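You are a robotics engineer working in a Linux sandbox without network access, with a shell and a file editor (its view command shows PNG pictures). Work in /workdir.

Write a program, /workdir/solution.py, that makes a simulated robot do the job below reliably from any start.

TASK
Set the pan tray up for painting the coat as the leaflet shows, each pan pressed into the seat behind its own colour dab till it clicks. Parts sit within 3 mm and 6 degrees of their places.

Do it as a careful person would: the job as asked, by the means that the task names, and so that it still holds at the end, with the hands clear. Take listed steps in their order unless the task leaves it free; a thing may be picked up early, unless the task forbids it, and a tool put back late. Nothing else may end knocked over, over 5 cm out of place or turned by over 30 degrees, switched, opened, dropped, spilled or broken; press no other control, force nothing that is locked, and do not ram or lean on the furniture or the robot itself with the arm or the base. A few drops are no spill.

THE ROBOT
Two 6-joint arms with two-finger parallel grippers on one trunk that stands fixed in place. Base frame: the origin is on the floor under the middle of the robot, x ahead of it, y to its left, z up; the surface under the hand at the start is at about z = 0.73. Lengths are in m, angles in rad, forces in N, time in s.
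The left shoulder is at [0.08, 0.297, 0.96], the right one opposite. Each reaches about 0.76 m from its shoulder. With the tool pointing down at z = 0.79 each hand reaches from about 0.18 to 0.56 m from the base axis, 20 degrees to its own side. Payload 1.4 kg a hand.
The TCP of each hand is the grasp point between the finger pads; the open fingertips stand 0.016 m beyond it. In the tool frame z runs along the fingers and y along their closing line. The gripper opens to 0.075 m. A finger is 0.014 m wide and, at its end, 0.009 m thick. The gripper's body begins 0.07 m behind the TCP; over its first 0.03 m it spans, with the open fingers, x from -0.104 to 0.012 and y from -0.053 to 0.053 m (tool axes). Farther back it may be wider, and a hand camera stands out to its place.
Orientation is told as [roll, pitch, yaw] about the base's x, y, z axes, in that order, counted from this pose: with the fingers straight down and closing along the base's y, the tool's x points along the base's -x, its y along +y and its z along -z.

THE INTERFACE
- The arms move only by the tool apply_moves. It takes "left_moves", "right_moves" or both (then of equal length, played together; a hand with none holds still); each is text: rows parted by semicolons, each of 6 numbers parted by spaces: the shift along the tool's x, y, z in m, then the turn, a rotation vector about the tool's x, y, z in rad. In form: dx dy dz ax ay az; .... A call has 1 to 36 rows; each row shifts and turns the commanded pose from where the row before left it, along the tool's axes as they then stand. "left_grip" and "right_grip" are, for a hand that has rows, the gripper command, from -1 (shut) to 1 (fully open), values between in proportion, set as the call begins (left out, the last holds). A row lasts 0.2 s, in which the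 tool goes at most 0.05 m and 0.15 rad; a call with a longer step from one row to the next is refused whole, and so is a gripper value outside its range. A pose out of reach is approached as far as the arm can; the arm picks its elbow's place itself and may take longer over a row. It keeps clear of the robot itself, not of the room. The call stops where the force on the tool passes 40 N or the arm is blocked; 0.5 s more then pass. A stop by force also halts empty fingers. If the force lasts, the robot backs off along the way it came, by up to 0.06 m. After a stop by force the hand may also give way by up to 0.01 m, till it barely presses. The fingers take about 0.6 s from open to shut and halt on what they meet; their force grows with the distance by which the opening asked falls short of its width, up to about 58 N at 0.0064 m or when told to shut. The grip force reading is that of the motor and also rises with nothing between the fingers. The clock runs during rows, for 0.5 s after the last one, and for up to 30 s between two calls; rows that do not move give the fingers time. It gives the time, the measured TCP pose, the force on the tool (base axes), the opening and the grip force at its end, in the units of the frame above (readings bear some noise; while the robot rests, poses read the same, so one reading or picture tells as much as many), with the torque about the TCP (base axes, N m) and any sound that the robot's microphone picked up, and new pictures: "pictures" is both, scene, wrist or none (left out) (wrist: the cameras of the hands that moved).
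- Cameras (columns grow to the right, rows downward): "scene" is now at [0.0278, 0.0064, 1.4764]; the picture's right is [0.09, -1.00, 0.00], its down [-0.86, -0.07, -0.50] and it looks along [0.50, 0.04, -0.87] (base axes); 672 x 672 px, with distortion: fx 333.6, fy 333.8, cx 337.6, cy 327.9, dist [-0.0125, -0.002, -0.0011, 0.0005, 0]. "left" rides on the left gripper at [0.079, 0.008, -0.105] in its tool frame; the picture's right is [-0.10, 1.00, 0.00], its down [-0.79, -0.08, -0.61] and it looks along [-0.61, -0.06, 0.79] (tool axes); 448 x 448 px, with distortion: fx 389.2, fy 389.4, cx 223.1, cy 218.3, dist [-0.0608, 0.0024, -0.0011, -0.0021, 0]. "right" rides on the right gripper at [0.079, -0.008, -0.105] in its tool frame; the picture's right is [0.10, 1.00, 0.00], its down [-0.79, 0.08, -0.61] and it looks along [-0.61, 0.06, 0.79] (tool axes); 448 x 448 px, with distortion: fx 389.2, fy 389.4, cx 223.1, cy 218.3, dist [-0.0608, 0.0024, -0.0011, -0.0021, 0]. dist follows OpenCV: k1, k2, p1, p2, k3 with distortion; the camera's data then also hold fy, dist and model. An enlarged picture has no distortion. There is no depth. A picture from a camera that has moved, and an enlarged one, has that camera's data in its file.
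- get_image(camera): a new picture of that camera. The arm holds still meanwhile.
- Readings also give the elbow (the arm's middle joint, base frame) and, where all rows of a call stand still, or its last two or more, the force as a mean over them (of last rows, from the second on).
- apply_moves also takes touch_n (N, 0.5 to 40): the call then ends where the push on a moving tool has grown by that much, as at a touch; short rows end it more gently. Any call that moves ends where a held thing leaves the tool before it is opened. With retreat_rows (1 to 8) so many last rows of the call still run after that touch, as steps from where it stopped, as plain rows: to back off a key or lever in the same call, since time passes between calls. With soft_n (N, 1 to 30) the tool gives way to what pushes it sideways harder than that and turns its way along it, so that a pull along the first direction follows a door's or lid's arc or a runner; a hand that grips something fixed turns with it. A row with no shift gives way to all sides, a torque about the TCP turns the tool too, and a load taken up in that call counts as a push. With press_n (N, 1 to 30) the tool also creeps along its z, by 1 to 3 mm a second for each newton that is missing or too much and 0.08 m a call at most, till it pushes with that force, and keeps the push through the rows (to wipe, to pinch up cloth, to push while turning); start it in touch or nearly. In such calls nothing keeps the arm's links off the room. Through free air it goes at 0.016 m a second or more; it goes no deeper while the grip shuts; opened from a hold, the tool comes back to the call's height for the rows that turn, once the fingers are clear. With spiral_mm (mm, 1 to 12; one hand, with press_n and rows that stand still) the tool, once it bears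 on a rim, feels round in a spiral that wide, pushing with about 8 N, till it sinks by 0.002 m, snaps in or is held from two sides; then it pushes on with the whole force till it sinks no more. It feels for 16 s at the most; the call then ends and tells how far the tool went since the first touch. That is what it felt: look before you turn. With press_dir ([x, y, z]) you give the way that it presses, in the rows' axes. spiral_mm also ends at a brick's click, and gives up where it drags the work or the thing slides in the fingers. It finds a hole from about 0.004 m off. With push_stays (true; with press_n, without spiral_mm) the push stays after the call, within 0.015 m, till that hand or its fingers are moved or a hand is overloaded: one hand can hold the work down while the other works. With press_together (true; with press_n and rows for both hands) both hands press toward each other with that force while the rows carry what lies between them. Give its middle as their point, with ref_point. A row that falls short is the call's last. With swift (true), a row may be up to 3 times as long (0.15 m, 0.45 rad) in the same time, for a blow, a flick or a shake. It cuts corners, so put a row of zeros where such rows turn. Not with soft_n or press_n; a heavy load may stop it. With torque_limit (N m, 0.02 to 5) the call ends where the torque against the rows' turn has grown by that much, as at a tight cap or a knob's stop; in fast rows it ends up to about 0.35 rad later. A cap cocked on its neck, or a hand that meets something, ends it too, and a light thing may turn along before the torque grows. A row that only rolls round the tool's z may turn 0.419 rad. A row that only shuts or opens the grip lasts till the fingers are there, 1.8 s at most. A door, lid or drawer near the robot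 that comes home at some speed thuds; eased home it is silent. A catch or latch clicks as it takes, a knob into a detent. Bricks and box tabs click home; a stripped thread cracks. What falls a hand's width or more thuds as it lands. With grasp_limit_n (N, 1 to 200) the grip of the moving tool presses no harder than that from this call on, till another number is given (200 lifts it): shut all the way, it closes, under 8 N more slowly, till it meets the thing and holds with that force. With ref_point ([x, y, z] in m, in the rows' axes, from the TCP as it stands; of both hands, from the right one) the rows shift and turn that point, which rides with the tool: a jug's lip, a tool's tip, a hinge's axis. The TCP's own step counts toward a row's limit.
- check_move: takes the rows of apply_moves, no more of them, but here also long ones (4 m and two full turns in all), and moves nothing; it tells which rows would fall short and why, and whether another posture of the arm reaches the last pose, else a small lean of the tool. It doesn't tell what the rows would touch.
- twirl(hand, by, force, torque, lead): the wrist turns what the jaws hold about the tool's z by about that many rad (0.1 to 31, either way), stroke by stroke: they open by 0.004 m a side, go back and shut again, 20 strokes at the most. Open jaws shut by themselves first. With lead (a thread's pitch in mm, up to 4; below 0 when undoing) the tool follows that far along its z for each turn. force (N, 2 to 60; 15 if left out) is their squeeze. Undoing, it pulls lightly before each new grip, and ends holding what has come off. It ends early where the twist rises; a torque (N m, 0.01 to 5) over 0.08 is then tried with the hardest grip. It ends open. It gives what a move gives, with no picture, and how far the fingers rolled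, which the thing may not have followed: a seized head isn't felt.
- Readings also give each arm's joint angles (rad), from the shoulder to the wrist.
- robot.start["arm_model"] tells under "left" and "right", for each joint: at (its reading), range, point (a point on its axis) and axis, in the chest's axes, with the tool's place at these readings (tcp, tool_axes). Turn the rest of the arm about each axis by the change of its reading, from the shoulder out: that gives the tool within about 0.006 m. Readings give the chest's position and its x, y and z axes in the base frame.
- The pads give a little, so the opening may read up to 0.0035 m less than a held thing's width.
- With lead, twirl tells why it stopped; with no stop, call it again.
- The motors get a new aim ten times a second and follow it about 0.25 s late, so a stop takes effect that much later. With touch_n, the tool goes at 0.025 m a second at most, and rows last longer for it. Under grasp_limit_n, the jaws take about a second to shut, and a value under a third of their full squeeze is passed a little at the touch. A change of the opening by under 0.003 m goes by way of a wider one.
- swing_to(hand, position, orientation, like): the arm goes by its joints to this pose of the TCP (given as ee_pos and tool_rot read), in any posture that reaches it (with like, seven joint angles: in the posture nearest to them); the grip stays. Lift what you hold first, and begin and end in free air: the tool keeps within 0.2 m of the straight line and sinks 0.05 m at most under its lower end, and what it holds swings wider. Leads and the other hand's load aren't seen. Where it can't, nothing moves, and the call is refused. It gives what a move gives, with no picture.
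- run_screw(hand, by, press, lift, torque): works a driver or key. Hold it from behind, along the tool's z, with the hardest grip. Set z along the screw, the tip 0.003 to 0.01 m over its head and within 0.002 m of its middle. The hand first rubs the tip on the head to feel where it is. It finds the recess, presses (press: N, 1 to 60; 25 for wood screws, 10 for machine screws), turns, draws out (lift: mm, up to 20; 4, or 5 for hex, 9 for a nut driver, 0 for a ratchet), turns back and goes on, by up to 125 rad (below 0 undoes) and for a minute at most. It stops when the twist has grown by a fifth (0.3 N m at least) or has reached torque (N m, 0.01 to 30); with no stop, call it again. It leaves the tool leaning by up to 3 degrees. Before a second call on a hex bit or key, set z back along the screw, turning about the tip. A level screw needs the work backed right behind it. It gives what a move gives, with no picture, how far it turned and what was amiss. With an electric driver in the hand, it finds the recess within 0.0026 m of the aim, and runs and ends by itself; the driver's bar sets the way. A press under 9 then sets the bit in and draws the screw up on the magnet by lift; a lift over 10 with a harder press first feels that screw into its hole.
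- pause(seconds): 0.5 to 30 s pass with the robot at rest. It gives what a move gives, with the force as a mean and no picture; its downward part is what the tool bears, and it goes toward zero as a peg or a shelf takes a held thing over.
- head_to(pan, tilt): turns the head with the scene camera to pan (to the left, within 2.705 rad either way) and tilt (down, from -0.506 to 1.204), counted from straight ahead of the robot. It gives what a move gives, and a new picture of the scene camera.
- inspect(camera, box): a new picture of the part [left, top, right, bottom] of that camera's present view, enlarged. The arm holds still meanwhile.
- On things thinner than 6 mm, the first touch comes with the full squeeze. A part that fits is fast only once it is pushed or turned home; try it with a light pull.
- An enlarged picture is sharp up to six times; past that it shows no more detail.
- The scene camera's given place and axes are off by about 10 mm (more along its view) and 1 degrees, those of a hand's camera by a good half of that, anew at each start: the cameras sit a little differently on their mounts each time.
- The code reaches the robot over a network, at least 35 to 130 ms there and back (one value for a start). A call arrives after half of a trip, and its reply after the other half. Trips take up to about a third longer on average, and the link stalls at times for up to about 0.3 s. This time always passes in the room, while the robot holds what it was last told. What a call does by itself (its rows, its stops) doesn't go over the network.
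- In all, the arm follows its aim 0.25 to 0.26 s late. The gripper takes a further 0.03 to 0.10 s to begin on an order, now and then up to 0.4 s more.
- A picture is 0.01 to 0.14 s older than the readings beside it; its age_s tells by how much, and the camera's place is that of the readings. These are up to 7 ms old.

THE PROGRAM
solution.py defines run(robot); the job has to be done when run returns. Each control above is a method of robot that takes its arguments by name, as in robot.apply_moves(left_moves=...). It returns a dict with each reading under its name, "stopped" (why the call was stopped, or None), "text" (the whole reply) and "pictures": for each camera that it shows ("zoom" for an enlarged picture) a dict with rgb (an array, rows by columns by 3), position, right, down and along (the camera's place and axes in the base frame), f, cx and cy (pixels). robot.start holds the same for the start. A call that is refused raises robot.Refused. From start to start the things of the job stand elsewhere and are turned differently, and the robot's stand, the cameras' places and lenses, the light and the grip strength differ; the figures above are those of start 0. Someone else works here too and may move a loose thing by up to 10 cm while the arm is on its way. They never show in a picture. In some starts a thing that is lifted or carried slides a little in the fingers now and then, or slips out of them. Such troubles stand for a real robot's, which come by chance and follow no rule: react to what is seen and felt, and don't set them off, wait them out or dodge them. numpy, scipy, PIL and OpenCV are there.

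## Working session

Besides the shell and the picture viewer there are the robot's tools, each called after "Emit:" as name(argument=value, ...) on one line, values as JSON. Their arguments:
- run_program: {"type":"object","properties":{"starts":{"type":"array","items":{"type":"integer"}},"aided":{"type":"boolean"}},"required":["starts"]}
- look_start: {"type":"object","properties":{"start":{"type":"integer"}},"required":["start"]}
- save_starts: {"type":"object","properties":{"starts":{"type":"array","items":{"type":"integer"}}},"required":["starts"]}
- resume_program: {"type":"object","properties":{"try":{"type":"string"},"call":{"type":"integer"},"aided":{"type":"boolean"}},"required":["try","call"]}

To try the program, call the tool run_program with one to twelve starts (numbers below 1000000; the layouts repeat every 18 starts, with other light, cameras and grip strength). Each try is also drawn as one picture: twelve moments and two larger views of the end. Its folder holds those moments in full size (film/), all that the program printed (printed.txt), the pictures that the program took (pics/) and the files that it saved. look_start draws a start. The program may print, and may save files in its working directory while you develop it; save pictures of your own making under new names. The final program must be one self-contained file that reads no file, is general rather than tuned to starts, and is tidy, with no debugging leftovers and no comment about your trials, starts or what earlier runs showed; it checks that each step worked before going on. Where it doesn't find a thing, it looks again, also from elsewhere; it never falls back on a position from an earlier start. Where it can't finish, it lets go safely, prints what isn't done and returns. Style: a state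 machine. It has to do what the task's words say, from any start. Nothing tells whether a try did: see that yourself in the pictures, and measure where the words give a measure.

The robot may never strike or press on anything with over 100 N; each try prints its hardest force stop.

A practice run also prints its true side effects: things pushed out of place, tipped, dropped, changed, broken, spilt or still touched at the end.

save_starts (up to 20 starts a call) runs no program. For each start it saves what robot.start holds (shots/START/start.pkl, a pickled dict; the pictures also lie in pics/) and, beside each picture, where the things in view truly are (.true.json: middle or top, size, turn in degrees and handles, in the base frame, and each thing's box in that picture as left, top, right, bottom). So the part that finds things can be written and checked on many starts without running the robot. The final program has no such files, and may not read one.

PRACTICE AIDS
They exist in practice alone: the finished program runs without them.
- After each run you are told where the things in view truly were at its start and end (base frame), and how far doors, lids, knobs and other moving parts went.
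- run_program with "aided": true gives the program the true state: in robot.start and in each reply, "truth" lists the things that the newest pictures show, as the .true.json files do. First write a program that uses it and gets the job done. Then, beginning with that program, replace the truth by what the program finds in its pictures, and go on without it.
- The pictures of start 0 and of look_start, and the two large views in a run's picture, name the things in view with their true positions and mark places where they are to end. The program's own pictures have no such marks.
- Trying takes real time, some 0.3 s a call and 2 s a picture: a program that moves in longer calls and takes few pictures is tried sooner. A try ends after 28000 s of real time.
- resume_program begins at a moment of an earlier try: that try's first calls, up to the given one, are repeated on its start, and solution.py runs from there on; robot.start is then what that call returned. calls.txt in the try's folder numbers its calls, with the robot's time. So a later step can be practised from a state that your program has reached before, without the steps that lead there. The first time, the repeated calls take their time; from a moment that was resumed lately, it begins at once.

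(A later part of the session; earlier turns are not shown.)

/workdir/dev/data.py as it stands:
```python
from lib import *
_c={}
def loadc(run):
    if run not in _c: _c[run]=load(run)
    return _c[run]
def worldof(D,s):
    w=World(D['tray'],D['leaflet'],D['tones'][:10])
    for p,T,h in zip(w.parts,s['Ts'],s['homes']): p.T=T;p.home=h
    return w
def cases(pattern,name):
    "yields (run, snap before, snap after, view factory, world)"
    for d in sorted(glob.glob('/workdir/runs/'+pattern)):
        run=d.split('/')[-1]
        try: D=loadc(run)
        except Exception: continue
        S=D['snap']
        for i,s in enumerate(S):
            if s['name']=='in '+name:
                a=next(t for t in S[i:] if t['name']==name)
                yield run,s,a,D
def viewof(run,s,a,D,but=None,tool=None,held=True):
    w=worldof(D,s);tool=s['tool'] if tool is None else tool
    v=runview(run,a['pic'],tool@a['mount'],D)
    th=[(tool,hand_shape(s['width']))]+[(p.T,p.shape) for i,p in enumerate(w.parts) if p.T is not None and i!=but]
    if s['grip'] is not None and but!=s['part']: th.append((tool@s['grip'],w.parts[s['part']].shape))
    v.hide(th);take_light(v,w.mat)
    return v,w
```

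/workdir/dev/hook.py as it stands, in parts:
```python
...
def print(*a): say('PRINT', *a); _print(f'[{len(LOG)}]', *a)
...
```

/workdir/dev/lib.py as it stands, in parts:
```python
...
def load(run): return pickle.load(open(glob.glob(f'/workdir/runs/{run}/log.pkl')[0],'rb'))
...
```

```bash
cd /workdir; cat src/p5*.py src/p6*.py
```

```text
# ---------------------------------------------------------------------------------- the arms

SHOULDER, WRIST, LONGEST = np.array([60.0, 300, 960]), np.array([-44, 0, -166.3]), 512.0
CAMERA = np.array([79.0, 8, -105])
DOWN = np.diag([-1.0, 1, -1])
OPEN = 75.0
STILL = "0 0 0 0 0 0"


class Trouble(Exception):
    """A step did not work."""


def posture(side, T):
    """For a tool pose, or a stack: the arm's swing, its wrist's place out and up, and the wrist's angles."""
    x, y, z = np.moveaxis(T[..., :3, :3], -2, 0)
    wrist = T[..., :3, 3] + T[..., :3, :3] @ WRIST - SHOULDER * (1, side, 1)
    swing = np.arctan2(wrist[..., 1:2], wrist[..., :1])
    ahead, aside = np.cos(swing) * x + np.sin(swing) * y, np.cos(swing) * y - np.sin(swing) * x
    pitch = np.arctan2(ahead[..., 2:], z[..., 2:]) % (2 * np.pi)
    first = np.cos(pitch) * ahead - np.sin(pitch) * z
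    return np.concatenate([swing, norm(wrist[..., :2], axis=-1, keepdims=True) - 20 - 74 * np.sin(pitch),
                           wrist[..., 2:] - 74 * np.cos(pitch), pitch, -np.arcsin(aside[..., 2:].clip(-1, 1)),
                           np.arctan2(-first[..., 1:2], first[..., :1])], -1)


def tools_in(side, postures):
    """The tool poses of a stack of postures."""
    swing, out, up, pitch, yaw, roll = postures.T
    radius = out + 20 + 74 * np.sin(pitch)
    T = np.tile(np.eye(4), (len(postures), 1, 1))
    T[:, :3, :3] = (Rotation.from_euler("ZYX", np.c_[swing, pitch, yaw])
                    * Rotation.from_rotvec(np.outer(roll, Z))).as_matrix()
    T[:, :3, 3] = (np.c_[radius * np.cos(swing), radius * np.sin(swing), up + 74 * np.cos(pitch)]
                   + SHOULDER * (1, side, 1) - T[:, :3, :3] @ WRIST)
    return T


def slack(postures):
    """How far postures are from the arm's nearest limit, in degrees or, for its stretch, in mm."""
    swing, out, up, pitch, yaw, roll = np.moveaxis(postures, -1, 0)
    stretch = np.hypot(out, up)
    bend = np.arccos(((stretch ** 2 - 264 ** 2 - 252.2 ** 2) / (2 * 264 * 252.2)).clip(-1, 1))
    shoulder = np.arctan2(out, up) - np.arctan2(252.2 * np.sin(bend), 264 + 252.2 * np.cos(bend))
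    elbow = bend + 0.24
    left = [1.9 - abs(swing), 1.5 + shoulder, 3.0 - elbow, 1.53 - abs(pitch - shoulder - elbow),
            1.53 - abs(yaw), 2.05 - abs(roll)]
    return np.minimum(np.degrees(np.min(left, axis=0)), LONGEST - stretch)


def hand_cloud(opening):
    """Points over the hand in the tool frame, each with the room that it asks for."""
    points = []
    for z in (16, 12, 8, 3, -3, -9, -15, -24, -34, -45, -57, -70):
        back, thick = np.interp(-z, (-16, -8, 15, 70), (-7, -9, -28, -80)), np.interp(-z, (15, 70), (9, 29))
        points += [(x, side * (opening / 2 + out), z, max(0, -z / 20)) for side in (1, -1) for out in (0, thick)
                   for x in np.linspace(back, 7 if z > 10 else 8.5, 4)]
    points += [(x, y, z, 9) for z, half in ((-72, 53), (-105, 70)) for y in np.linspace(-half, half, 7)
               for x in np.linspace(-102, 10, 6) if z > -100 or x in (-102, 10)]
    points += [(83, y, -110, 20) for y in (-8, 8)] + [(x, 0, -112, 22) for x in (30, 55)] + [(*WRIST, 50)]
    return np.array(points, float)


def clearance(obstacles, poses, cloud, enough):
    """For each of a stack of poses, how far the cloud that it carries stays from the obstacles, up to enough."""
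    points = (poses[:, :3, :3] @ cloud[:, :3].T + poses[:, :3, 3:]).transpose(1, 2, 0).astype(np.float32)
    low, high = points.min(2) - cloud[:, 3] - enough, points.max(2) + cloud[:, 3] + enough
    least = np.full(len(poses), float(enough))
    for T, half, is_round in obstacles:
        extent = abs(T[:3, :3]) @ half
        near = ((low.T < T[:3, 3] + extent) & (high.T > T[:3, 3] - extent)).all(1)
        if near.any():
            back = inv(T).astype(np.float32)
            local = abs(np.tensordot(back[:3, :3], points[:, near], 1) + back[:3, 3, None, None])
            if is_round:
                local[0], local[1] = np.hypot(local[0], local[1]), 0
            beyond = local - np.float32(half)[:, None, None]
            distance = np.sqrt((beyond.clip(0) ** 2).sum(0)) + beyond.max(0).clip(None, 0)
            least = np.minimum(least, (distance - cloud[near, 3:]).min(0))
    return least


class Arm:
    """One arm, with what its camera has taught about where the hand truly is."""

    def __init__(self, name, start, call):
        self.name, self.call = name, call
        self.side = 1 if name == "left" else -1
        self.fixes = []                     # (posture, shift and turn from the read wrist to the true one)
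        self.opening = OPEN                 # as last ordered
        self.lead = np.zeros(6)             # how far small moves have put the command ahead of the tool
        self.note(start)
        told = inv(self.read) @ View(start["pictures"][name]).told
        self.mount = pose(CAMERA * (1, self.side, 1), told[:3, :3])
        self.rest = pose((220, 450 * self.side, 980), DOWN)

    def note(self, reply):
        turn = Rotation.from_euler("xyz", reply[self.name + "_tool_rot"]).as_matrix()
        self.read = pose(1000 * np.array(reply[self.name + "_ee_pos"]), turn @ DOWN)
        self.width = 1000 * reply[self.name + "_width"]
        self.reply = reply

    def apart(self, T):
        """How far the arm's posture at a pose, or at each of a stack, is from that of each fix."""
        here, known = (np.reshape(postures, (-1, 6)) / (1, 250, 250, 1, 1, 2)
                       for postures in (posture(self.side, T), [fix[0] for fix in self.fixes]))
        return cdist(here, known).reshape(T.shape[:-2] + (len(known),))

    def error(self, T):
        if not self.fixes:
            return np.zeros(6)
        weights = 1 / (self.apart(T) ** 2 + 0.02 ** 2) ** 2
        return weights / weights.sum(-1, keepdims=True) @ [fix[1] for fix in self.fixes]

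    @property
    def tool(self):
        return self.true_for(self.read)

    def true_for(self, reading):
        return moved(reading @ pose(WRIST), self.error(reading)) @ pose(-WRIST)

    def reading_for(self, T, rounds=3):
        reading = T
        for _ in range(rounds):
            reading = moved(T @ pose(WRIST), -self.error(reading)) @ pose(-WRIST)
        return reading

    def learn(self, tool):
        """Notes where the tool truly is now."""
        self.fixes = [fix for fix, apart in zip(self.fixes, self.apart(self.read)) if apart > 0.15]
        self.fixes.append((posture(self.side, self.read), gap(self.read @ pose(WRIST), tool @ pose(WRIST))))

    def leeway(self, tools):
        """How far true tool poses are from the arm's limits, and the camera from looking at the robot's plate."""
        tools = self.reading_for(tools, 1)
        return np.minimum(slack(posture(self.side, tools)), (tools @ self.mount)[..., 0, 3] - ROBOT_FRONT + 4)

    def order(self, rows, opening=None):
        orders = {self.name + "_moves": ";".join(rows)}
        if opening is not None:
            orders[self.name + "_grip"] = float(2 * min(opening / OPEN, 1) - 1)
            self.opening = opening
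        self.note(self.call("apply_moves", **orders))
        return self.reply

    def rows_through(self, readings, stride):
        rows, here = [], self.read
        for there in readings:
            step = gap(pose(), inv(here) @ there)
            count = int(max(norm(step[:3]) / stride, norm(step[3:]) / 7)) + 1
            for k in range(count):
                shift = pose(turn=-step[3:] * k / count)[:3, :3] @ step[:3] / count
                rows.append(" ".join(f"{value:.6f}" for value in np.r_[shift / 1000, np.radians(step[3:] / count)]))
            here = there
        return rows

    def follow(self, path, stride=35, opening=None):
        """Takes the tool through a list of true poses."""
        rows = self.rows_through([self.reading_for(T) for T in path], stride)
        self.lead = np.zeros(6)
        for first in range(0, len(rows), 35):
            if self.order(rows[first:first + 35] + [STILL], opening)["stopped"]:
                raise Trouble(f"the {self.name} arm was stopped: {self.reply['stopped']}")
            opening = None

    def nudge(self, by):
        """A small move. What the soft joints leave undone of it adds to the command's lead."""
        before, lead = self.tool, self.lead
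        self.follow([moved(before, by)], 10)
        self.lead = lead + by - gap(before, self.tool)

    def relax(self, left):
        """Takes the command's lead back till so much is left, so that the hand bears on little."""
        lead = norm(self.lead[:3])
        if lead > left + 2:
            self.nudge((left / lead - 1) * self.lead)

    def lift(self, height):
        """Draws the hand straight up."""
        self.follow([moved(self.tool, np.r_[Z * height - self.lead[:3], -self.lead[3:]])], 8)

    def steer(self, T, across, upright):
        """Takes the tool to a nearby pose, and mends what the joints' friction leaves undone."""
        for step in range(14):
            miss = gap(self.tool, T)
            if norm(miss[:2]) < across and abs(miss[2]) < upright and norm(miss[3:]) < 1.2:
                return
            if norm(self.lead[:3]) > 18:
                break
            self.nudge(miss * (0.55 if norm(miss[:3]) < 5 else 0.9))
            across, upright = across + 0.03 * step, upright + 0.03 * step
        if norm(gap(self.tool, T)[:3]) > 4:
            raise Trouble(f"the {self.name} hand does not get to its aim")

    def sink(self, T, lead, force):
        """Lowers the tool along the plumb line of a pose till something clicks or bears it."""
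        for _ in range(30):
            bears = -self.lead[2] > lead or self.reply[self.name + "_contact_force"][2] > force
            if bears or "snap" in str(self.reply.get("heard")):
                return
            by = 0.55 * gap(self.tool, T)
            by[2] = -2.0 if self.lead[2] > -9 else -3.0
            self.nudge(by)

    def grip(self, opening):
        self.order([STILL], opening)

    def route(self, goal, obstacles, cloud, margin):
        """The lowest way that keeps a cloud of points clear, to a pose at or above a goal."""
        start, aim = self.read, self.reading_for(goal)
        ends = posture(self.side, np.array([start, aim]))
        turn = np.degrees(abs(ends[1] - ends[0])[[0, 3, 4, 5]].max())
        part = np.linspace(0, 1, int(max(norm(gap(start, aim)[:3]) / 22, turn / 6)) + 2)
        slope = start[2, 3] + part * (aim[2, 3] - start[2, 3])
        best = None
        for lift, pull in itertools.product(range(0, 161, 8), (0, 60, -50, 130)):
            postures = np.linspace(*ends, len(part))
            postures[:, 1] -= pull * np.sin(np.pi * part)
            postures[:, 2] += np.maximum(slope, slope.min() + lift) - tools_in(self.side, postures)[:, 2, 3]
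            postures[:, 1] = np.minimum(postures[:, 1], np.sqrt(LONGEST ** 2 - postures[:, 2] ** 2))
            path = np.array([self.true_for(T) for T in tools_in(self.side, postures)])
            room = min(clearance(obstacles, path, cloud, margin).min(), margin + 2 + 2 * slack(postures)[1:].min())
            if best is None or room > best[0] + 1:
                best = room, list(path)
            if room >= margin:
                break
        room, path = best
        if room < 0:
            raise Trouble(f"the {self.name} arm has no free way")
        lower = np.array([raised(goal, height) for height in np.linspace(path[-1][2, 3] - goal[2, 3], 0, 20)])
        clear = np.cumprod(clearance(obstacles, lower, cloud, margin) >= room).sum()
        return path + list(lower[1:clear][-1:])

    def see(self):
        return View(self.call("get_image", camera=self.name)["pictures"][self.name], self.tool @ self.mount)


# ---------------------------------------------------------------------------------- planning

PLAYS = (1.8, 2.8, 4, 6)                    # how far each finger may open to let go
PICK_PLAYS = np.array((7, 3.5, 2.2))        # and to get round a part
SEAT_WEIGHT, MAT_WEIGHT = 2.5, 0.5          # how much an awkward hand counts there
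RELAY_COST = 4.0
PUSH_OPENING = 4.0
STRAINED = 9.0                              # a pick that costs more calls for the finer holds
# The part of a shape that the pads may bear on, and the axes along which they close, with a cost.
PINCHES = {PAN: (PAN.half, [(Y, 0), (X, 0.5)]), REST: (REST.half, [(Y, 0), (X, 1.5)]),
           DIPPER: ((4, 19, 15), [(Y, 0)]), DISH: ((4, 26, 9), [(Y, 0)]), BRUSH: ((40, 5, 3), [(Y, 0)])}
# A wall's distance from the middle, its width between flat pads, and how the tool may lean along it.
WALLS = {DIPPER: (17.5, 3.5, (-15, 0, 15)), REST: (0, 8, range(-50, 51, 10))}
# The tool's pose on a part and the width between the pads: once shut, and as the fingers go round it.
HOLD = np.dtype([("pose", float, (4, 4)), ("width", float), ("entry", float, (4, 4)), ("gape", float),
                 ("cost", float), ("skew", float), ("start", float, (4, 4)), ("play", float)])


@functools.cache
def holds_of(shape, fine):
    """The ways to pinch a shape. A scant pinch costs more; skew is how far it lies beside the middle."""
    face, axes = PINCHES[shape]
    pad = np.array([(x, 0, z) for x in np.arange(-6.5, 7) for z in np.arange(-7.5, 16)])
    grid = ((range(0, 360, 5), range(-8, 9, 4), range(-16, 10, 2)) if fine
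            else (range(0, 360, 10), [0], np.arange(-6, 10, 1.25)))
    found = []
    for (axis, extra), angle, aside, depth in itertools.product(axes, *grid):
        H = spin(Z, 90 * axis[0]) @ spin(Y, angle) @ pose((aside, 0, depth - 16))
        touched = apply(H, pad)
        touched = touched[(abs(touched) <= face).all(1)]
        if len(touched) > 25:
            middle, width = touched.mean(0), 2 * shape.half @ axis
            cost = extra + 2 * np.log(250 / len(touched)) + norm(middle[:2]) / 8
            # The thin brush rest may be met at a slant: it swivels as the pads close.
            for slant in (0, 13, -13, 26, -26) if fine and shape is REST and axis is Y and H[2, 2] < 0 else [0]:
                entry = pose(middle, Z * slant) @ pose(-middle) @ H
                found.append((H, width, entry, width + 0.8 * abs(slant), cost + abs(slant) / 4, norm(middle[:2]), pose(), 0))
    return np.array(found + (tipping_holds(shape) if fine and shape in WALLS else []), HOLD)


def tipping_holds(shape):
    """Pinches on top of a wall that is met at a tilt, for a longer reach: the part tips as the pads close."""
    out, width, leans = WALLS[shape]
    found = []
    for yaw, lean, tip, depth in itertools.product((0, 180), leans, range(15, 56, 5), (15, 12, 9)):
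        middle = np.array([0, out, shape.half[2] - depth / 2])
        H = pose(middle, Z * yaw) @ spin(Y, 180 + lean) @ pose((0, 0, depth / 2 - 16))
        entry = pose(middle, -X * tip) @ pose(-middle) @ H
        found.append((H, width, entry, width + depth * tip // 60, 45 / depth + tip / 6, out, pose(), 0))
    return found


class Leg:
    """One carry of a part: with this arm and hold, from one pose of the part to another."""

    def __init__(self, cost, arm, pick, end, last):
        self.cost, self.arm, self.pick, self.end, self.last = cost, arm, pick, end, last
        self.hold, self.width, self.entry, self.start, self.play = pick[["pose", "width", "entry", "start", "play"]][0]
        self.opening = min(pick["gape"][0] + 2 * self.play, OPEN)


def efforts(arm, part, holds, T, obstacles, play, entering=False):
    """For each hold of a part at a pose: its cost, and the look-alike pose that suits it best."""
    poses, widths = (holds["entry"], holds["gape"]) if entering else (holds["pose"], holds["width"])
    alike = T @ np.array(part.shape.same)
    tools = alike[:, None] @ poses
    room = arm.leeway(tools).clip(-1)
    lean, eye = 180 - tilt(tools), tools[..., 2, :3] @ CAMERA
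    cost = 10 * np.exp(-room / 6) + (lean / 25) ** 2 + ((90 - eye).clip(0) / 40) ** 2
    for tool in (tool for failed_arm, tool in part.failed if failed_arm is arm):
        near = norm(tools[..., :3, 3] - tool[:3, 3], axis=-1) < 25
        cost += 3 * near * (np.sum(tools[..., :3, :3] * tool[:3, :3], axis=(-2, -1)) > 2.95)
    cost[(room < 0) | (lean > 62) | (cost > cost.min(0) + 4)] = np.inf
    for width in np.unique(widths):
        live = np.isfinite(cost) & (widths == width)
        if live.any():
            clear = clearance(obstacles, tools[live], hand_cloud(width + 2 * play), 7).clip(0)
            cost[live] += np.where(clear > 0.8, 4 * np.exp(-clear / 1.5), np.inf)
    return cost.min(0), alike[cost.argmin(0)]


def cheapest(holds, count):
    return holds[np.argsort(holds["cost"])[:count]]


def picks(arm, part, obstacles, fine):
    """The holds with the cost of taking a part up by them, its look-alike pose and each finger's play."""
    holds = holds_of(part.shape, fine).copy()
    costs, starts = map(np.array, zip(*(efforts(arm, part, holds, part.T, obstacles, play, True) for play in PICK_PLAYS)))
    costs += 14 / PICK_PLAYS[:, None] - 2
    choice = costs.argmin(0), np.arange(len(holds))
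    holds["cost"] += costs[choice]
    holds["start"], holds["play"] = starts[choice], PICK_PLAYS[choice[0]]
    return cheapest(holds, 400)


def carrying(arm, part, holds, T, obstacles, last):
    """The cheapest carry to a pose by one of these holds."""
    cost, ends = efforts(arm, part, holds, T, obstacles, PLAYS[0] if last else PICK_PLAYS[0])
    totals = holds["cost"] + (SEAT_WEIGHT * cost + (holds["skew"] / 5) ** 2 if last else MAT_WEIGHT * cost)
    k = totals.argmin()
    return Leg(totals[k], arm, holds[[k]], ends[k], last)


def landings(world, part, obstacles, stance):
    """Poses of a part at roomy places on the mat, handy for both arms."""
    spots = np.array([world.mat @ pose((x, y, 0)) for x in range(-150, 136, 15) for y in range(-320, 321, 20)])
    standing = [(T, np.add(half, Z * 40), is_round) for T, half, is_round in obstacles[2:]]
    room = clearance(standing, spots, np.array([[0, 0, 0, part.shape.half.max()]]), 30)
    merit = room - 0.06 * norm(spots[:, :2, 3] - (380, 0), axis=1)
    chosen = []
    for k in np.argsort(-merit):
        if room[k] > 6 and len(chosen) < 7 and all(norm(spots[k] - other) > 60 for other in chosen):
            chosen.append(spots[k])
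    height = -apply(stance, part.bulk)[:, 2].min()
    yaws = range(0, 360 if stance[2, 2] < 0.5 or part.shape is BRUSH else 1 if part.shape.round else 180, 30)
    return [spot @ pose(Z * height, Z * yaw) @ stance for spot in chosen for yaw in yaws]


def plan_leg(world, arms, part):
    """The best next carry: home if one hold serves well for that, else to a spot on the mat."""
    obstacles = world.obstacles(but=part)
    for fine in (False, True):
        taking = {arm: picks(arm, part, obstacles, fine) for arm in arms}
        easiest = min(holds["cost"][0] for holds in taking.values())
        if easiest < STRAINED:
            break
    legs = [carrying(arm, part, holds, part.goal, obstacles, True) for arm, holds in taking.items()]
    seating = {arm: holds_of(part.shape, False).copy() for arm in arms}
    for arm, holds in seating.items():
        holds["cost"] += SEAT_WEIGHT * efforts(arm, part, holds, part.goal, obstacles, PLAYS[0])[0]
    detour = RELAY_COST + 2 * part.relays
    if min(leg.cost for leg in legs) > easiest + detour + min(holds["cost"].min() for holds in seating.values()):
        for T in landings(world, part, obstacles, pose()):
            onward = min(((holds := cheapest(seating[arm], 100))["cost"]
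                          + efforts(arm, part, holds, T, obstacles, PICK_PLAYS[0])[0]).min() for arm in arms)
            for arm, holds in taking.items():
                legs.append(carrying(arm, part, holds, T, obstacles, False))
                legs[-1].cost += detour + onward
    if tilt(part.T) > 135 and part.shape is not BRUSH:      # upside down: first onto its side
        legs = [carrying(arm, part, holds, T, obstacles, False) for arm, holds in taking.items()
                for T in landings(world, part, obstacles, part.shape.stances[1])]
    return best_of(legs)


def plan_put_down(world, part, leg, grip):
    """A carry that frees the hand of what it holds: to the mat, or else back to where it was."""
    obstacles, hold = world.obstacles(but=part), leg.pick.copy()
    hold["pose"] = inv(grip)
    legs = [carrying(leg.arm, part, hold, T, obstacles, False) for T in landings(world, part, obstacles, pose())]
    return best_of(legs) or Leg(0, leg.arm, hold, leg.start, False)


def plan_push(world, arm, part):
    """A tool pose with the lowest spot of the shut fingertips on the middle of a seated pan."""
    pushes = np.zeros(22, HOLD)
    pushes["pose"] = [pose(Z * PAN.half[2], Z * yaw) @ spin(Y, 180 + lean) @ pose((7 * np.sign(lean), 0, -16))
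                      for yaw in (0, 90) for lean in range(-50, 51, 10)]
    pushes["width"] = PUSH_OPENING
    leg = best_of([carrying(arm, part, pushes, part.goal, world.obstacles(but=part), True)])
    if leg is None:
        raise Trouble("the fingertips cannot get at it")
    return leg.end @ leg.hold


def best_of(legs):
    return min((leg for leg in legs if np.isfinite(leg.cost)), key=lambda leg: leg.cost, default=None)
```

```bash
cd /workdir; cat src/p3*.py; cat dev/t62.py; cat dev/hook.py
```

```text
# ------------------------------------------------------------------------------------ vision

SURE = 0.55                                 # the share of a thing's edges that must show in a picture


class View:
    """A picture with its camera: pose in the world, lens, and the things that block its sight."""

    def __init__(self, picture, camera=None):
        self.rgb = picture["rgb"]
        self.smooth = cv2.GaussianBlur(self.rgb.astype(np.float32), (0, 0), 0.6)
        self.size = np.array(self.rgb.shape[1::-1])
        self.focal = np.array([picture["f"], picture.get("fy", picture["f"])])
        self.centre = np.array([picture["cx"], picture["cy"]])
        self.lens = picture.get("dist", np.zeros(5))
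        u, _, v = np.linalg.svd(np.c_[picture["right"], picture["down"], picture["along"]])
        self.told = pose(1000 * np.array(picture["position"]), u @ v)
        self.camera = self.told if camera is None else camera
        self.blocks = []                    # (pose in the camera's frame, shape)
        self.strokes = None
        self.covered = np.zeros(self.size[::-1] // 2, np.uint8)     # where things have been found, at half size
        self.open = np.ones(self.size[::-1] // 2, np.float32)       # and where they may still be
        self.grey = np.full(3, 98.0)

    def hide(self, things):
        """Tells which things, as (pose, shape), may block the sight from now on."""
        self.blocks = [(inv(self.camera) @ T, shape) for T, shape in things]

    def project(self, points):
        local = (points - self.camera[:3, 3]) @ self.camera[:3, :3]
        flat = local[..., :2] / np.maximum(local[..., 2:], 10)
        if self.lens.any():
            k1, k2, p1, p2, k3 = self.lens
            r = np.minimum((flat * flat).sum(-1, keepdims=True), 2.5)
            flat = flat * (1 + r * (k1 + r * (k2 + r * k3)) + 2 * flat @ [[p2], [p1]]) + r * (p2, p1)
        return flat * self.focal + self.centre

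    def box_round(self, point, half):
        middle = self.project(point).clip(half, self.size - half)
        return [int(edge) for edge in np.r_[middle - half, middle + half]]

    def slopes(self, points):
        """Pixels per mm that points move in the picture along each world axis."""
        axes = self.camera[:3, :3].T
        local = ((points - self.camera[:3, 3]) @ axes.T)[..., None]
        depth = np.maximum(local[..., 2:, :], 10)
        return self.focal[:, None] * (axes[:2] - local[..., :2, :] / depth * axes[2]) / depth

    def shows(self, points, border=4):
        """Which world points lie in the picture and are not behind a known thing."""
        pixels = self.project(points)
        clear = ((pixels >= border) & (pixels < self.size - 1 - border)).all(1)
        for T, shape in self.blocks:
            back = inv(self.camera @ T)
            clear[clear] = ~hidden(apply(back, points[clear]), inv(T)[:3, 3], shape.solids, 1.0)
        return clear

    def outline(self, shape, T, whole=False):
        """The edges of a shape that show: own-frame points, pixels and normals in the picture."""
        eye = (inv(T) @ self.camera)[:3, 3]
        points, tangents = shape.seen_from(eye)
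        if not whole:
            clear = self.shows(apply(T, points))
            points, tangents = points[clear], tangents[clear]
        pixels = self.project(apply(T, points))
        along = self.project(apply(T, points + 0.1 * tangents)) - pixels
        normals = along[:, ::-1] * (-1, 1) / (norm(along, axis=1)[:, None] + 1e-12)
        # An edge that runs away from the eye keeps fewer of its points.
        broadside = norm(np.cross(tangents, eye - points), axis=1) / norm(eye - points, axis=1)
        kept = np.diff(np.cumsum(np.minimum(1.2 * broadside, 1)).astype(int), prepend=0) > 0
        return points[kept], pixels[kept], normals[kept]

    def share(self, shape, T):
        """How much of a shape's outline the picture shows."""
        return self.shows(apply(T, self.outline(shape, T, whole=True)[0])).mean()

    def sample(self, pixels, image=None):
        pixels = np.asarray(pixels, np.float32)
        return cv2.remap(self.smooth if image is None else image, pixels[..., 0], pixels[..., 1],
                         cv2.INTER_CUBIC, borderMode=cv2.BORDER_REPLICATE)

    def colour(self, points):
        return np.median(self.sample(self.project(points)[None])[0], axis=0)

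    def tones(self, colours):
        """Lightness and chroma against the mat's colour, which cancels the light."""
        ratio = np.log(np.maximum(colours, 4) / self.grey)
        return np.concatenate([ratio.mean(-1, keepdims=True), ratio - ratio.mean(-1, keepdims=True)], -1)

    def erase(self, shape, T):
        """Takes a thing that is accounted for out of the search for others."""
        pixels = np.round(self.outline(shape, T)[1] / 2 - 0.25).astype(np.int32)
        if len(pixels) and len(shape.skin):
            for image, value in [(self.covered, 1)] + [(strokes, -0.05) for strokes in self.stroke_maps()]:
                cv2.fillConvexPoly(image, cv2.convexHull(pixels), value)
        for strokes, pixel in itertools.product(self.stroke_maps(), pixels):
            cv2.circle(strokes, pixel, 1, 0, -1)

    def erase_unchanged(self, earlier):
        """Keeps the search to what differs from an earlier picture, or lay under a loose thing then."""
        now, then = (view.tones(halved(view.smooth)) for view in (self, earlier))
        changed = (cv2.blur(norm(now - then, axis=2), (3, 3)) > 0.12) | earlier.covered
        self.open = cv2.dilate(changed, np.ones((5, 5))).astype(np.float32)
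        self.strokes = [np.minimum(strokes, strokes * self.open) for strokes in self.stroke_maps()]

    def edges_near(self, pixels, normals, reach):
        """For each pixel, how far along its normal the likeliest edge lies, and how sure it is."""
        steps = np.arange(-reach - 1, reach + 1.01, 0.5)
        across = pixels[:, None] + normals[:, None] * steps[:, None]
        along = normals[:, None, ::-1] * (-1, 1)
        profile = sum(self.sample(across + k * along) for k in (-2, -1, 0, 1, 2)) / 5
        rise = norm(profile[:, 2:] - profile[:, :-2], axis=2) / np.sqrt(3)
        before, peak, after = rise[:, :-2], rise[:, 1:-1], rise[:, 2:]
        merit = np.sqrt(peak) * np.exp(-0.5 * (steps[2:-2] / (0.6 * reach)) ** 2)
        merit *= (peak >= before) & (peak > after) & (peak > 1.5)
        best = np.arange(len(pixels)), merit.argmax(1)
        bend = np.minimum(before[best] - 2 * peak[best] + after[best], -1e-6)
        offset = steps[2:-2][best[1]] + np.clip((before[best] - after[best]) / bend / 4, -.5, .5)
        return offset, (merit[best] > 0) * np.minimum(peak[best] / 6, 1)

    def stroke_maps(self):
        """How much each spot looks like an edge, at half size, for eight directions of the normal."""
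        if self.strokes is None:
            dx, dy = (cv2.Sobel(self.smooth, cv2.CV_32F, *d) / 8 for d in ((1, 0), (0, 1)))
            xx, xy, yy = (dx * dx).mean(2), (dx * dy).mean(2), (dy * dy).mean(2)
            total = xx + yy + 1e-3
            self.strokes = []
            for angle in np.arange(8) * np.pi / 8:
                cos, sin = float(np.cos(angle)), float(np.sin(angle))
                share = (xx * cos ** 2 + 2 * xy * cos * sin + yy * sin ** 2) / total
                stroke = halved(total / (total + 16) * share * share * share)
                near, wide = (cv2.GaussianBlur(stroke, (0, 0), blur) for blur in (0.6, 4))
                self.strokes.append(near - 0.7 * wide)
        return self.strokes


def halved(image):
    return cv2.resize(image, None, fx=0.5, fy=0.5, interpolation=cv2.INTER_AREA)


def directions(normals):
    """Which of the eight stroke maps suits each normal."""
    return np.round(np.arctan2(normals[:, 1], normals[:, 0]) * 8 / np.pi).astype(int) % 8


def window_mean(maps, pixels, reach):
    """The mean, over pixels and their half-size maps, of the square windows round them."""
    total = np.zeros((2 * reach + 1, 2 * reach + 1), np.float32)
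    for image, (u, v) in zip(maps, (np.round(pixels / 2 - 0.25).astype(int) - reach).tolist()):
        piece = image[max(v, 0):max(v + 2 * reach + 1, 0), max(u, 0):max(u + 2 * reach + 1, 0)]
        top, left = max(-v, 0), max(-u, 0)
        total[top:top + piece.shape[0], left:left + piece.shape[1]] += piece
    return total / max(len(pixels), 1)


def slide(view, shape, T, reach, depth=1.0, tint=None, count=1):
    """Slides a shape's outline over the picture by up to reach mm: the best (merit, pose) pairs.

    depth weighs a change of height against a level shift; tint is a map of the shape's colour.
    """
    points, pixels, normals = view.outline(shape, T, whole=tint is not None)
    if len(pixels) < 12:
        return []
    every = slice(None, None, len(pixels) // (200 if tint is None else 70) + 1)
    middle = norm(pixels - pixels.mean(0), axis=1).argmin()
    anchor = apply(T, points[[middle]])[0]
    scale = norm(view.slopes(anchor)) / 2.8
    radius = int(reach * scale) + 1
    merit = window_mean([view.stroke_maps()[way] for way in directions(normals[every])], pixels[every], radius)
    if tint is not None:
        spots = view.project(apply(T, shape.skin))
        merit += 0.25 * window_mean([tint] * len(spots), spots, radius)
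    found = []
    for _ in range(count):
        _, best, _, at = cv2.minMaxLoc(merit)
        cv2.circle(merit, at, int(8 * scale), -1, -1)
        point, target = anchor.copy(), pixels[middle] + 2 * (np.array(at) - radius)
        for _ in range(2):
            slopes = view.slopes(point)
            loose = (slopes * (1, 1, depth ** 2 + 1e-4)).T
            point += loose @ np.linalg.solve(slopes @ loose, target - view.project(point))
        found.append((best, pose(point - anchor, np.eye(3)) @ T))
    return found


def fit(views, shape, T, spread, prior=None, reaches=(5, 4, 3, 2, 1.5, 1.5), frame=np.eye(3)):
    """Draws a shape's edges onto those in the pictures, held to a prior pose by its spread.

    Gives the pose, the share of its edges that the pictures bear out, and the pose's spread.
    """
    prior = T if prior is None else prior
    axes = np.kron(np.eye(2), frame) / spread
    stiffness = axes @ axes.T
    for reach in reaches:
        pairs = []
        for view in views:
            points, pixels, normals = view.outline(shape, T)
            if len(points):
                offset, sure = view.edges_near(pixels, normals, reach)
                pairs.append((view, points, pixels + normals * offset[:, None], normals, sure))
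        if sum(len(pair[1]) for pair in pairs) < 12:
            return T, 0.0, np.array(spread, float)
        sure = np.concatenate([pair[4] for pair in pairs])
        for _ in range(3):
            rows, misses = [], []
            for view, points, targets, normals, _ in pairs:
                world = apply(T, points)
                pull = np.einsum("pi,pij->pj", normals, view.slopes(world))
                rows.append(np.c_[pull, np.radians(np.cross(world - T[:3, 3], pull))])
                misses.append(((targets - view.project(world)) * normals).sum(1))
            rows, misses = np.concatenate(rows), np.concatenate(misses)
            weights = sure / (1 + (misses / (0.4 * reach)) ** 2) ** 2
            knowledge = rows.T @ (rows * weights[:, None]) + stiffness
            T = moved(T, np.linalg.solve(knowledge, rows.T @ (weights * misses)
                                         + stiffness @ gap(T, prior)))
    support = np.mean(sure / (1 + (misses / 1.0) ** 4))
    return T, support, np.sqrt(np.diag(inv(knowledge)))


def swarm_search(view, shape, T, spread, frame):
    """A few poses round T whose edges lie on those of the picture: a swarm of poses closes in on them."""
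    points, _, normals = view.outline(shape, T)
    if len(points) < 12:
        return []
    every = slice(None, None, len(points) // 100 + 1)
    points, ways = points[every], directions(normals[every])
    middle = apply(T, points.mean(0)[None])[0]
    random = np.random.default_rng(0)
    swarm = np.zeros((1, 6))
    for count, scatter, blur, kept in ((4000, 1.0, 2.0, 80), (25, 0.3, 1.2, 50), (25, 0.12, 0.6, 30), (25, 0.05, 0.3, 150)):
        swarm = (swarm[:, None] + scatter * random.standard_normal((len(swarm), count, 6))).reshape(-1, 6)
        steps = (swarm * spread).reshape(-1, 2, 3) @ frame.T
        poses = np.tile(np.eye(4), (len(swarm), 1, 1))
        poses[:, :3, :3] = Rotation.from_rotvec(steps[:, 1], degrees=True).as_matrix()
        poses[:, :3, 3] = middle + steps[:, 0] - poses[:, :3, :3] @ middle
        poses = poses @ T
        maps = np.array([cv2.GaussianBlur(strokes, (0, 0), blur) for strokes in view.stroke_maps()])
        cells = (view.project(apply(poses, points)) / 2 + 0.25).clip(0, view.size / 2 - 1).astype(int)
        merit = maps[ways, cells[..., 1], cells[..., 0]].mean(1)
        best = np.argsort(0.004 * merit.max() * (swarm ** 2).sum(1) - merit)[:kept]
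        swarm, poses = swarm[best], poses[best]
    found = []
    for T in poses:
        if len(found) < 3 and all(norm(gap(T, other)) > 2 for other in found):
            found.append(T)
    return found


def locate(view, shape, prior, spread, frame=np.eye(3), enough=0.88):
    """Like fit, for a shape that may lie some way off. The spread counts along the axes of frame."""
    def likelihood(result):
        return result[1] - 0.006 * norm(gap(prior, result[0]) @ np.kron(np.eye(2), frame) / spread) ** 2

    best = fit([view], shape, prior, spread, frame=frame)
    for centre, share in ((prior, 1.0), (None, 0.3)):
        if best[1] < enough:
            starts = swarm_search(view, shape, best[0] if centre is None else centre, share * np.array(spread), frame)
            best = max([best] + [fit([view], shape, T, spread, prior, frame=frame) for T in starts], key=likelihood)
    return best


def unlike(tones, tone):
    """How far tones lie from a thing's own, in units of what light and gloss can do to it."""
    chroma = norm(tones[..., 1:] - tone[1:], axis=-1) / (0.06 + 0.25 * norm(tone[1:]))
    return np.hypot(chroma, (tones[..., 0] - tone[0]) / 0.5)

from data import *
D=loadc('025_start14')
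s=[s for s in D['snap'] if s['name']=='in choose' and s['call']==238][0]
w=worldof(D,s); p=w.parts[11]
print(p.T, inv(w.leaflet)@p.T[:,3], w.leaflet)


# ======================= development hook =======================
import pickle, time, traceback, os
np.set_printoptions(suppress=True, linewidth=200, precision=2)
LOG = []; TRACE = []; JOB = [None]; PIC = [0]; T0 = time.time()
def say(*a):
    TRACE.append(f"[{len(LOG)} t{next((l[2]['time_s'] for l in LOG[::-1] if 'time_s' in l[2]),0)}] " + ' '.join(str(x) for x in a))
class Proxy:
    def __init__(s, robot): s._r = robot; s.start = robot.start; s.Refused = robot.Refused
    def __getattr__(s, name):
        def call(**k):
            r = getattr(s._r, name)(**k)
            light = dict(r); light['pictures'] = {c: {a: b for a, b in p.items() if a != 'rgb'} for c, p in r.get('pictures', {}).items()}
            LOG.append((name, k, light))
            if r.get('pictures'): PIC[0] = len(LOG)
            extra = [l for l in r.get('text', '').split('\n') if l.strip() and not any(l.startswith(p) for p in ('time_s', 'left', 'right', 'chest', 'head pan', 'stopped'))]
            if name != 'apply_moves' and r.get('heard'): say('  HEARD', name, r['heard'])
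            if name == 'apply_moves' and (r.get('stopped') or 'press_n' in k or 'touch_n' in k or 'heard' in r.get('text', '') or any('short' in l for l in extra)):
                arm = 'left' if 'left_moves' in k else 'right'
                say('  MOVE', {a: b for a, b in k.items() if 'moves' not in a and a != 'press_dir'}, 'F', r[arm + '_contact_force'], 'w', r[arm + '_width'], (r.get('stopped') or '')[:110], ' | '.join(extra)[:400])
            return r
        return call
def overlay(view, items, name):
    k = 2; im = cv2.resize(np.uint8(255 * (view.rgb / 255.) ** 0.7), None, fx=k, fy=k, interpolation=cv2.INTER_CUBIC)
    cols = [(255, 0, 0), (0, 200, 0), (0, 120, 255), (255, 0, 255), (255, 160, 0)]
    for j, (shape, T) in enumerate(items):
        for u, w in view.outline(shape, T)[1]:
            cv2.circle(im, (int(((u + .5) * k - .5) * 16), int(((w + .5) * k - .5) * 16)), 18, cols[j % 5], -1, cv2.LINE_AA, 4)
    cv2.imwrite(f'ov_{PIC[0]:04d}_{name}.jpg', im[..., ::-1], [cv2.IMWRITE_JPEG_QUALITY, 85])
LASTFIT = []; _fit = fit
def fit(views, shape, *a, **k):
    r = _fit(views, shape, *a, **k); LASTFIT.append((views[0], shape, r)); return r
SNAP = []
def snap(job, name):
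    w = job.world
    SNAP.append(dict(name=name, call=len(LOG), pic=PIC[0], grip=job.grip, part=w.parts.index(job.part) if job.part else None,
                     arm=job.arm.name if job.arm else None, tool=job.arm.tool if job.arm else None, mount=job.arm.mount if job.arm else None,
                     width=job.arm.width if job.arm else None, Ts=[p.T for p in w.parts] if w else None, homes=[p.home for p in w.parts] if w else None,
                     tray=w and w.tray, leg=None if job.leg is None else {k: v for k, v in vars(job.leg).items() if k != 'arm'}))
def wrap(name):
    f = getattr(Job, name)
    def g(job, *a, **k):
        LASTFIT.clear(); before = job.grip; tb = job.arm.tool if job.arm else None; snap(job, 'in ' + name)
        try:
            return f(job, *a, **k)
        finally:
            try: report(job, name, before, tb)
            except Exception: say('report failed', traceback.format_exc()[-300:])
            snap(job, name)
    setattr(Job, name, g)
def report(job, name, before, tb):
    arm, part, leg = job.arm, job.part, job.leg
    best = lambda shape: max((x for x in LASTFIT if (x[1].half == part.shape.half).all()), key=lambda x: x[2][1], default=None)
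    if name in ('start', 'survey') and job.world:
        say(name, 'tray', job.world.tray[:2, 3], 'missing', [p.name for p in job.world.parts if p.T is None], 'doubted', [p.name for p in job.world.parts if p.post and not p.home])
        for j, v in enumerate({id(x[0]): x[0] for x in LASTFIT if x[0] is not job.scene}.values()):
            overlay(v, [(p.shape, p.T) for p in job.world.parts if p.T is not None] + [(TRAY, job.world.tray), (LEAFLET, job.world.leaflet)], f'{name}{j}')
    elif name == 'choose' and part and leg and part.T is not None:
        a, b = leg.start @ leg.entry, leg.end @ leg.hold
        say(f"== {part.name} at {part.T[:3,3].round(0)} tilt {tilt(part.T):.0f}: {leg.arm.name} c{leg.cost:.1f} w{leg.width:.0f}/{leg.opening:.0f} lean {180-tilt(a):.0f},{180-tilt(b):.0f} slack {slack(posture(leg.arm.side,a)):.0f},{slack(posture(leg.arm.side,b)):.0f}", '' if leg.last else f'via {leg.end[:3,3].round(0)}')
    elif name == 'take_bearing':
        b = max((x for x in LASTFIT if x[1] is STANDS or (x[1].half == TRAY.half).all()), key=lambda x: x[2][1])
        say('  bearing' + (' stands' if b[1] is STANDS else ''), f'{b[2][1]:.2f}', 'd', gap(tb, arm.tool).round(1), '' if job.grip is None else f'off {-part.off_goal(arm.tool @ job.grip).round(1)} lead {arm.lead[:3].round(1)}')
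        overlay(b[0], [(b[1], job.world.tray if b[1] is TRAY else job.world.mat)], 'tray')
    elif name == 'spot':
        b = best(part.shape)
        say('  spot', f'{b[2][1]:.2f}', 'd', gap(tb, arm.tool).round(1), 'err', arm.error(arm.read).round(1))
        overlay(b[0], [(part.look, b[2][0])], 'spot')
    elif name == 'feel' and LASTFIT:
        b = best(part.shape)
        say('  feel', f'{b[2][1]:.2f}', 'w', round(arm.width, 1), 'grip-plan', gap(inv(leg.hold), job.grip).round(1) if job.grip is not None else None)
        overlay(b[0], [(part.look, b[2][0])], 'feel')
    elif name == 'check':
        b = best(part.shape)
        if b and part.T is not None:
            pass
        if b:
            say('  check', f'{b[2][1]:.2f}', 'off', -part.off_goal(b[2][0]).round(1), 'home', part.home); overlay(b[0], [(part.look, b[2][0])], 'check')
    elif name == 'calibrate':
        say('  mount', arm.mount[:3, 3] - CAMERA * (1, arm.side, 1))
    elif name == 'press' and job.grip is not None:
        say('  pressed:', 'clicked', part.fast, 'eased', job.eased)
    elif name == 'approach':
        pass
    elif name == 'ease_in':
        say('  eased:', job.eased, 'lead', arm.lead[:3].round(1))
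    elif name == 'secure':
        say('  secure', part.name, 'catches', job.catches, 'clicked', sum(p.clicked for p in job.world.parts))
    else:
        say(' ', name)
for _n in ('start', 'survey', 'seek', 'choose', 'take_bearing', 'spot', 'feel', 'check', 'calibrate', 'press', 'recover', 'finish', 'revisit', 'secure', 'approach', 'ease_in'):
    if hasattr(Job, _n): wrap(_n)
_sink = Arm.sink
def sink(arm, T, *a):
    n = len(LOG); _sink(arm, T, *a); say('  sink', len(LOG) - n, 'miss', gap(T, arm.tool)[:3].round(1), 'lead', arm.lead[:3].round(1), 'Fz', arm.reply[arm.name + '_contact_force'][2])
Arm.sink = sink
_print = print
def print(*a): say('PRINT', *a); _print(f'[{len(LOG)}]', *a)
def run(robot):
    proxy = Proxy(robot)
    if robot.start['time_s'] > 0:
        pics = {n: robot.get_image(camera=n)['pictures'][n] for n in ('left', 'right')}
        proxy.start = dict(robot.pause(seconds=0.5)); proxy.start['pictures'] = pics
    job = Job(proxy)
    try:
        if 'prepare' in globals(): prepare(job)
        job.run()
    except Exception:
        print(traceback.format_exc())
    finally:
        open('trace.txt', 'w').write('\n'.join(TRACE))
        w = job.world
        pickle.dump(dict(log=LOG, snap=SNAP, tray=w and w.mat, leaflet=w and w.leaflet, tones=w and [p.tone for p in w.parts], mend=job.mend), open('log.pkl', 'wb'))
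        _print('real', round(time.time() - T0), 'cpu', round(time.process_time()), 'calls', len(LOG), 'catches', job.catches, 'pops', sum('pop' in str(l[2].get('heard')) for l in LOG))
```

```bash
cd /workdir; ls runs | tail -20; ls runs/026_start14 runs/026_start14/pics; ls shots | head -30; python3 - <<'EOF'
import json,glob
f=sorted(glob.glob('/workdir/shots/14/**/*scene*.true.json',recursive=True))
print(f)
for t in json.load(open(f[0])) if isinstance(json.load(open(f[0])),list) else json.load(open(f[0])).get('things',[]):
    if 'pan' not in t['name'] or 'tray' in t['name']: print(t)
EOF
cd dev; OMP_NUM_THREADS=1 python3 t62.py; cat data.py | head -60; cat t5.py
```

```text
021_start5
022_start1
022_start10
022_start17
022_start5
023_start19
023_start20
023_start23
023_start41
023_start5
023_start59
024_start13
024_start2
025_start11
025_start12
025_start13
025_start14
025_start17
025_start2
026_start14
runs/026_start14:
pics

runs/026_start14/pics:
000_left.json
000_left.png
000_right.json
000_right.png
000_scene.json
000_scene.png
0
1
10
11
12
13
14
15
16
17
2
3
4
5
6
7
8
9
['/workdir/shots/14/pics/000_scene.true.json']
{'name': 'steel dipper', 'centre': [0.368, -0.314, 0.745], 'size': [0.039, 0.038, 0.03], 'yaw': 19.0, 'tilt': 0, 'foot_top_z': [0.73, 0.76], 'box': [493, 357, 517, 379]}
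{'name': 'mixing dish', 'centre': [0.275, 0.055, 0.747], 'size': [0.052, 0.052, 0.018], 'yaw': -51.0, 'tilt': 0, 'foot_top_z': [0.738, 0.756], 'box': [315, 380, 340, 407]}
{'name': 'black brush rest', 'centre': [0.574, -0.169, 0.75], 'size': [0.008, 0.054, 0.024], 'yaw': -24.0, 'tilt': 0, 'foot_top_z': [0.738, 0.762], 'box': [422, 277, 445, 290]}
{'name': 'blue sable brush', 'centre': [0.326, -0.172, 0.751], 'size': [0.01, 0.01, 0.16], 'yaw': 180.0, 'tilt': 90, 'foot_top_z': [0.745, 0.757], 'box': [400, 375, 478, 385]}
{'name': 'yellow sable brush', 'centre': [0.386, -0.172, 0.751], 'size': [0.01, 0.01, 0.16], 'yaw': 180.0, 'tilt': 90, 'foot_top_z': [0.745, 0.757], 'box': [408, 349, 475, 358]}
{'name': 'pan tray', 'centre': [0.45, 0.08, 0.755], 'size': [0.27, 0.2, 0.035], 'yaw': -90.0, 'tilt': 0, 'foot_top_z': [0.738, 0.773], 'box': [259, 279, 378, 364]}
{'name': 'pan tray work mat', 'centre': [0.44, 0.08, 0.742], 'size': [0.7, 0.34, 0.024], 'yaw': -90.0, 'tilt': 0, 'foot_top_z': [0.73, 0.754], 'box': [153, 258, 486, 413]}
[[ -1.    -0.    -0.01 489.16]
 [ -0.01   0.     1.   -78.46]
 [  0.     1.    -0.   757.04]
 [  0.     0.     0.     1.  ]] [-121.31 -156.56  -29.03    1.  ] [[  0.89   0.1    0.44 626.38]
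 [ -0.09   0.99  -0.04  64.75]
 [ -0.44  -0.     0.9  730.01]
 [  0.     0.     0.     1.  ]]
from lib import *
_c={}
def loadc(run):
    if run not in _c: _c[run]=load(run)
    return _c[run]
def worldof(D,s):
    w=World(D['tray'],D['leaflet'],D['tones'][:10])
    for p,T,h in zip(w.parts,s['Ts'],s['homes']): p.T=T;p.home=h
    return w
def cases(pattern,name):
    "yields (run, snap before, snap after, view factory, world)"
    for d in sorted(glob.glob('/workdir/runs/'+pattern)):
        run=d.split('/')[-1]
        try: D=loadc(run)
        except Exception: continue
        S=D['snap']
        for i,s in enumerate(S):
            if s['name']=='in '+name:
                a=next(t for t in S[i:] if t['name']==name)
                yield run,s,a,D
def viewof(run,s,a,D,but=None,tool=None,held=True):
    w=worldof(D,s);tool=s['tool'] if tool is None else tool
    v=runview(run,a['pic'],tool@a['mount'],D)
    th=[(tool,hand_shape(s['width']))]+[(p.T,p.shape) for i,p in enumerate(w.parts) if p.T is not None and i!=but]
    if s['grip'] is not None and but!=s['part']: th.append((tool@s['grip'],w.parts[s['part']].shape))
    v.hide(th);take_light(v,w.mat)
    return v,w
from t1 import *
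class FR: pass
def true_world(s):
    log,tr=survey(s);TR=pose(np.r_[np.array(tr['pan tray'][0]['centre'][:2])*1000,738])
    _,leaf,Ts=pickle.load(open(f'/tmp/world{s}.pkl','rb'))
    w=World(TR,leaf,[WHITE]*10)
    for i,p in enumerate(w.parts):
        t=tr[truename(i,p)][1 if i==11 else 0];p.T=truthpose(t)
        if 3<t['tilt']<60:
            tips=pose(p.T[:3,3])@TIPS@pose(turn=p.T[:3,:3]);tips=tips[abs(tilt(tips)-t['tilt'])<2.1];p.T=tips[w.rise(p,tips).argmin()]
    r=FR();r.start=log[0][2]
    return w,[Arm('left',r.start,None),Arm('right',r.start,None)]
def desc(leg):
    a,b=leg.start@leg.entry,leg.end@leg.hold
    return f"{leg.arm.name[0]} c{leg.cost:.1f} w{leg.width:.0f}/{leg.opening:.0f} lean {180-tilt(a):.0f} slack {slack(posture(leg.arm.side,a)):.0f},{slack(posture(leg.arm.side,b)):.0f}"+('' if leg.last else f' via {leg.end[:2,3].round(0)}')
if __name__=='__main__':
  for s in map(int,sys.argv[1:]):
    w,arms=true_world(s);print('L',s,w.tray[:2,3]);t0=time.time();out=[]
    for i,p in enumerate(w.parts):
        o=f'{i}:';t1=time.time()
        for k in range(3):
            leg=plan_leg(w,arms,p)
            if leg is None: o+=f' NONE {p.T[:3,3]}';break
            o+=' ['+desc(leg)+']';p.T=leg.end;p.relays+=1
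            if leg.last: break
        p.T=p.goal
        if 'via' in o or 'NONE' in o or leg.cost>11 or len(sys.argv)==2: print('  ',o,f't{time.time()-t1:.0f}',flush=True)
    print('  t',round(time.time()-t0,1))
```

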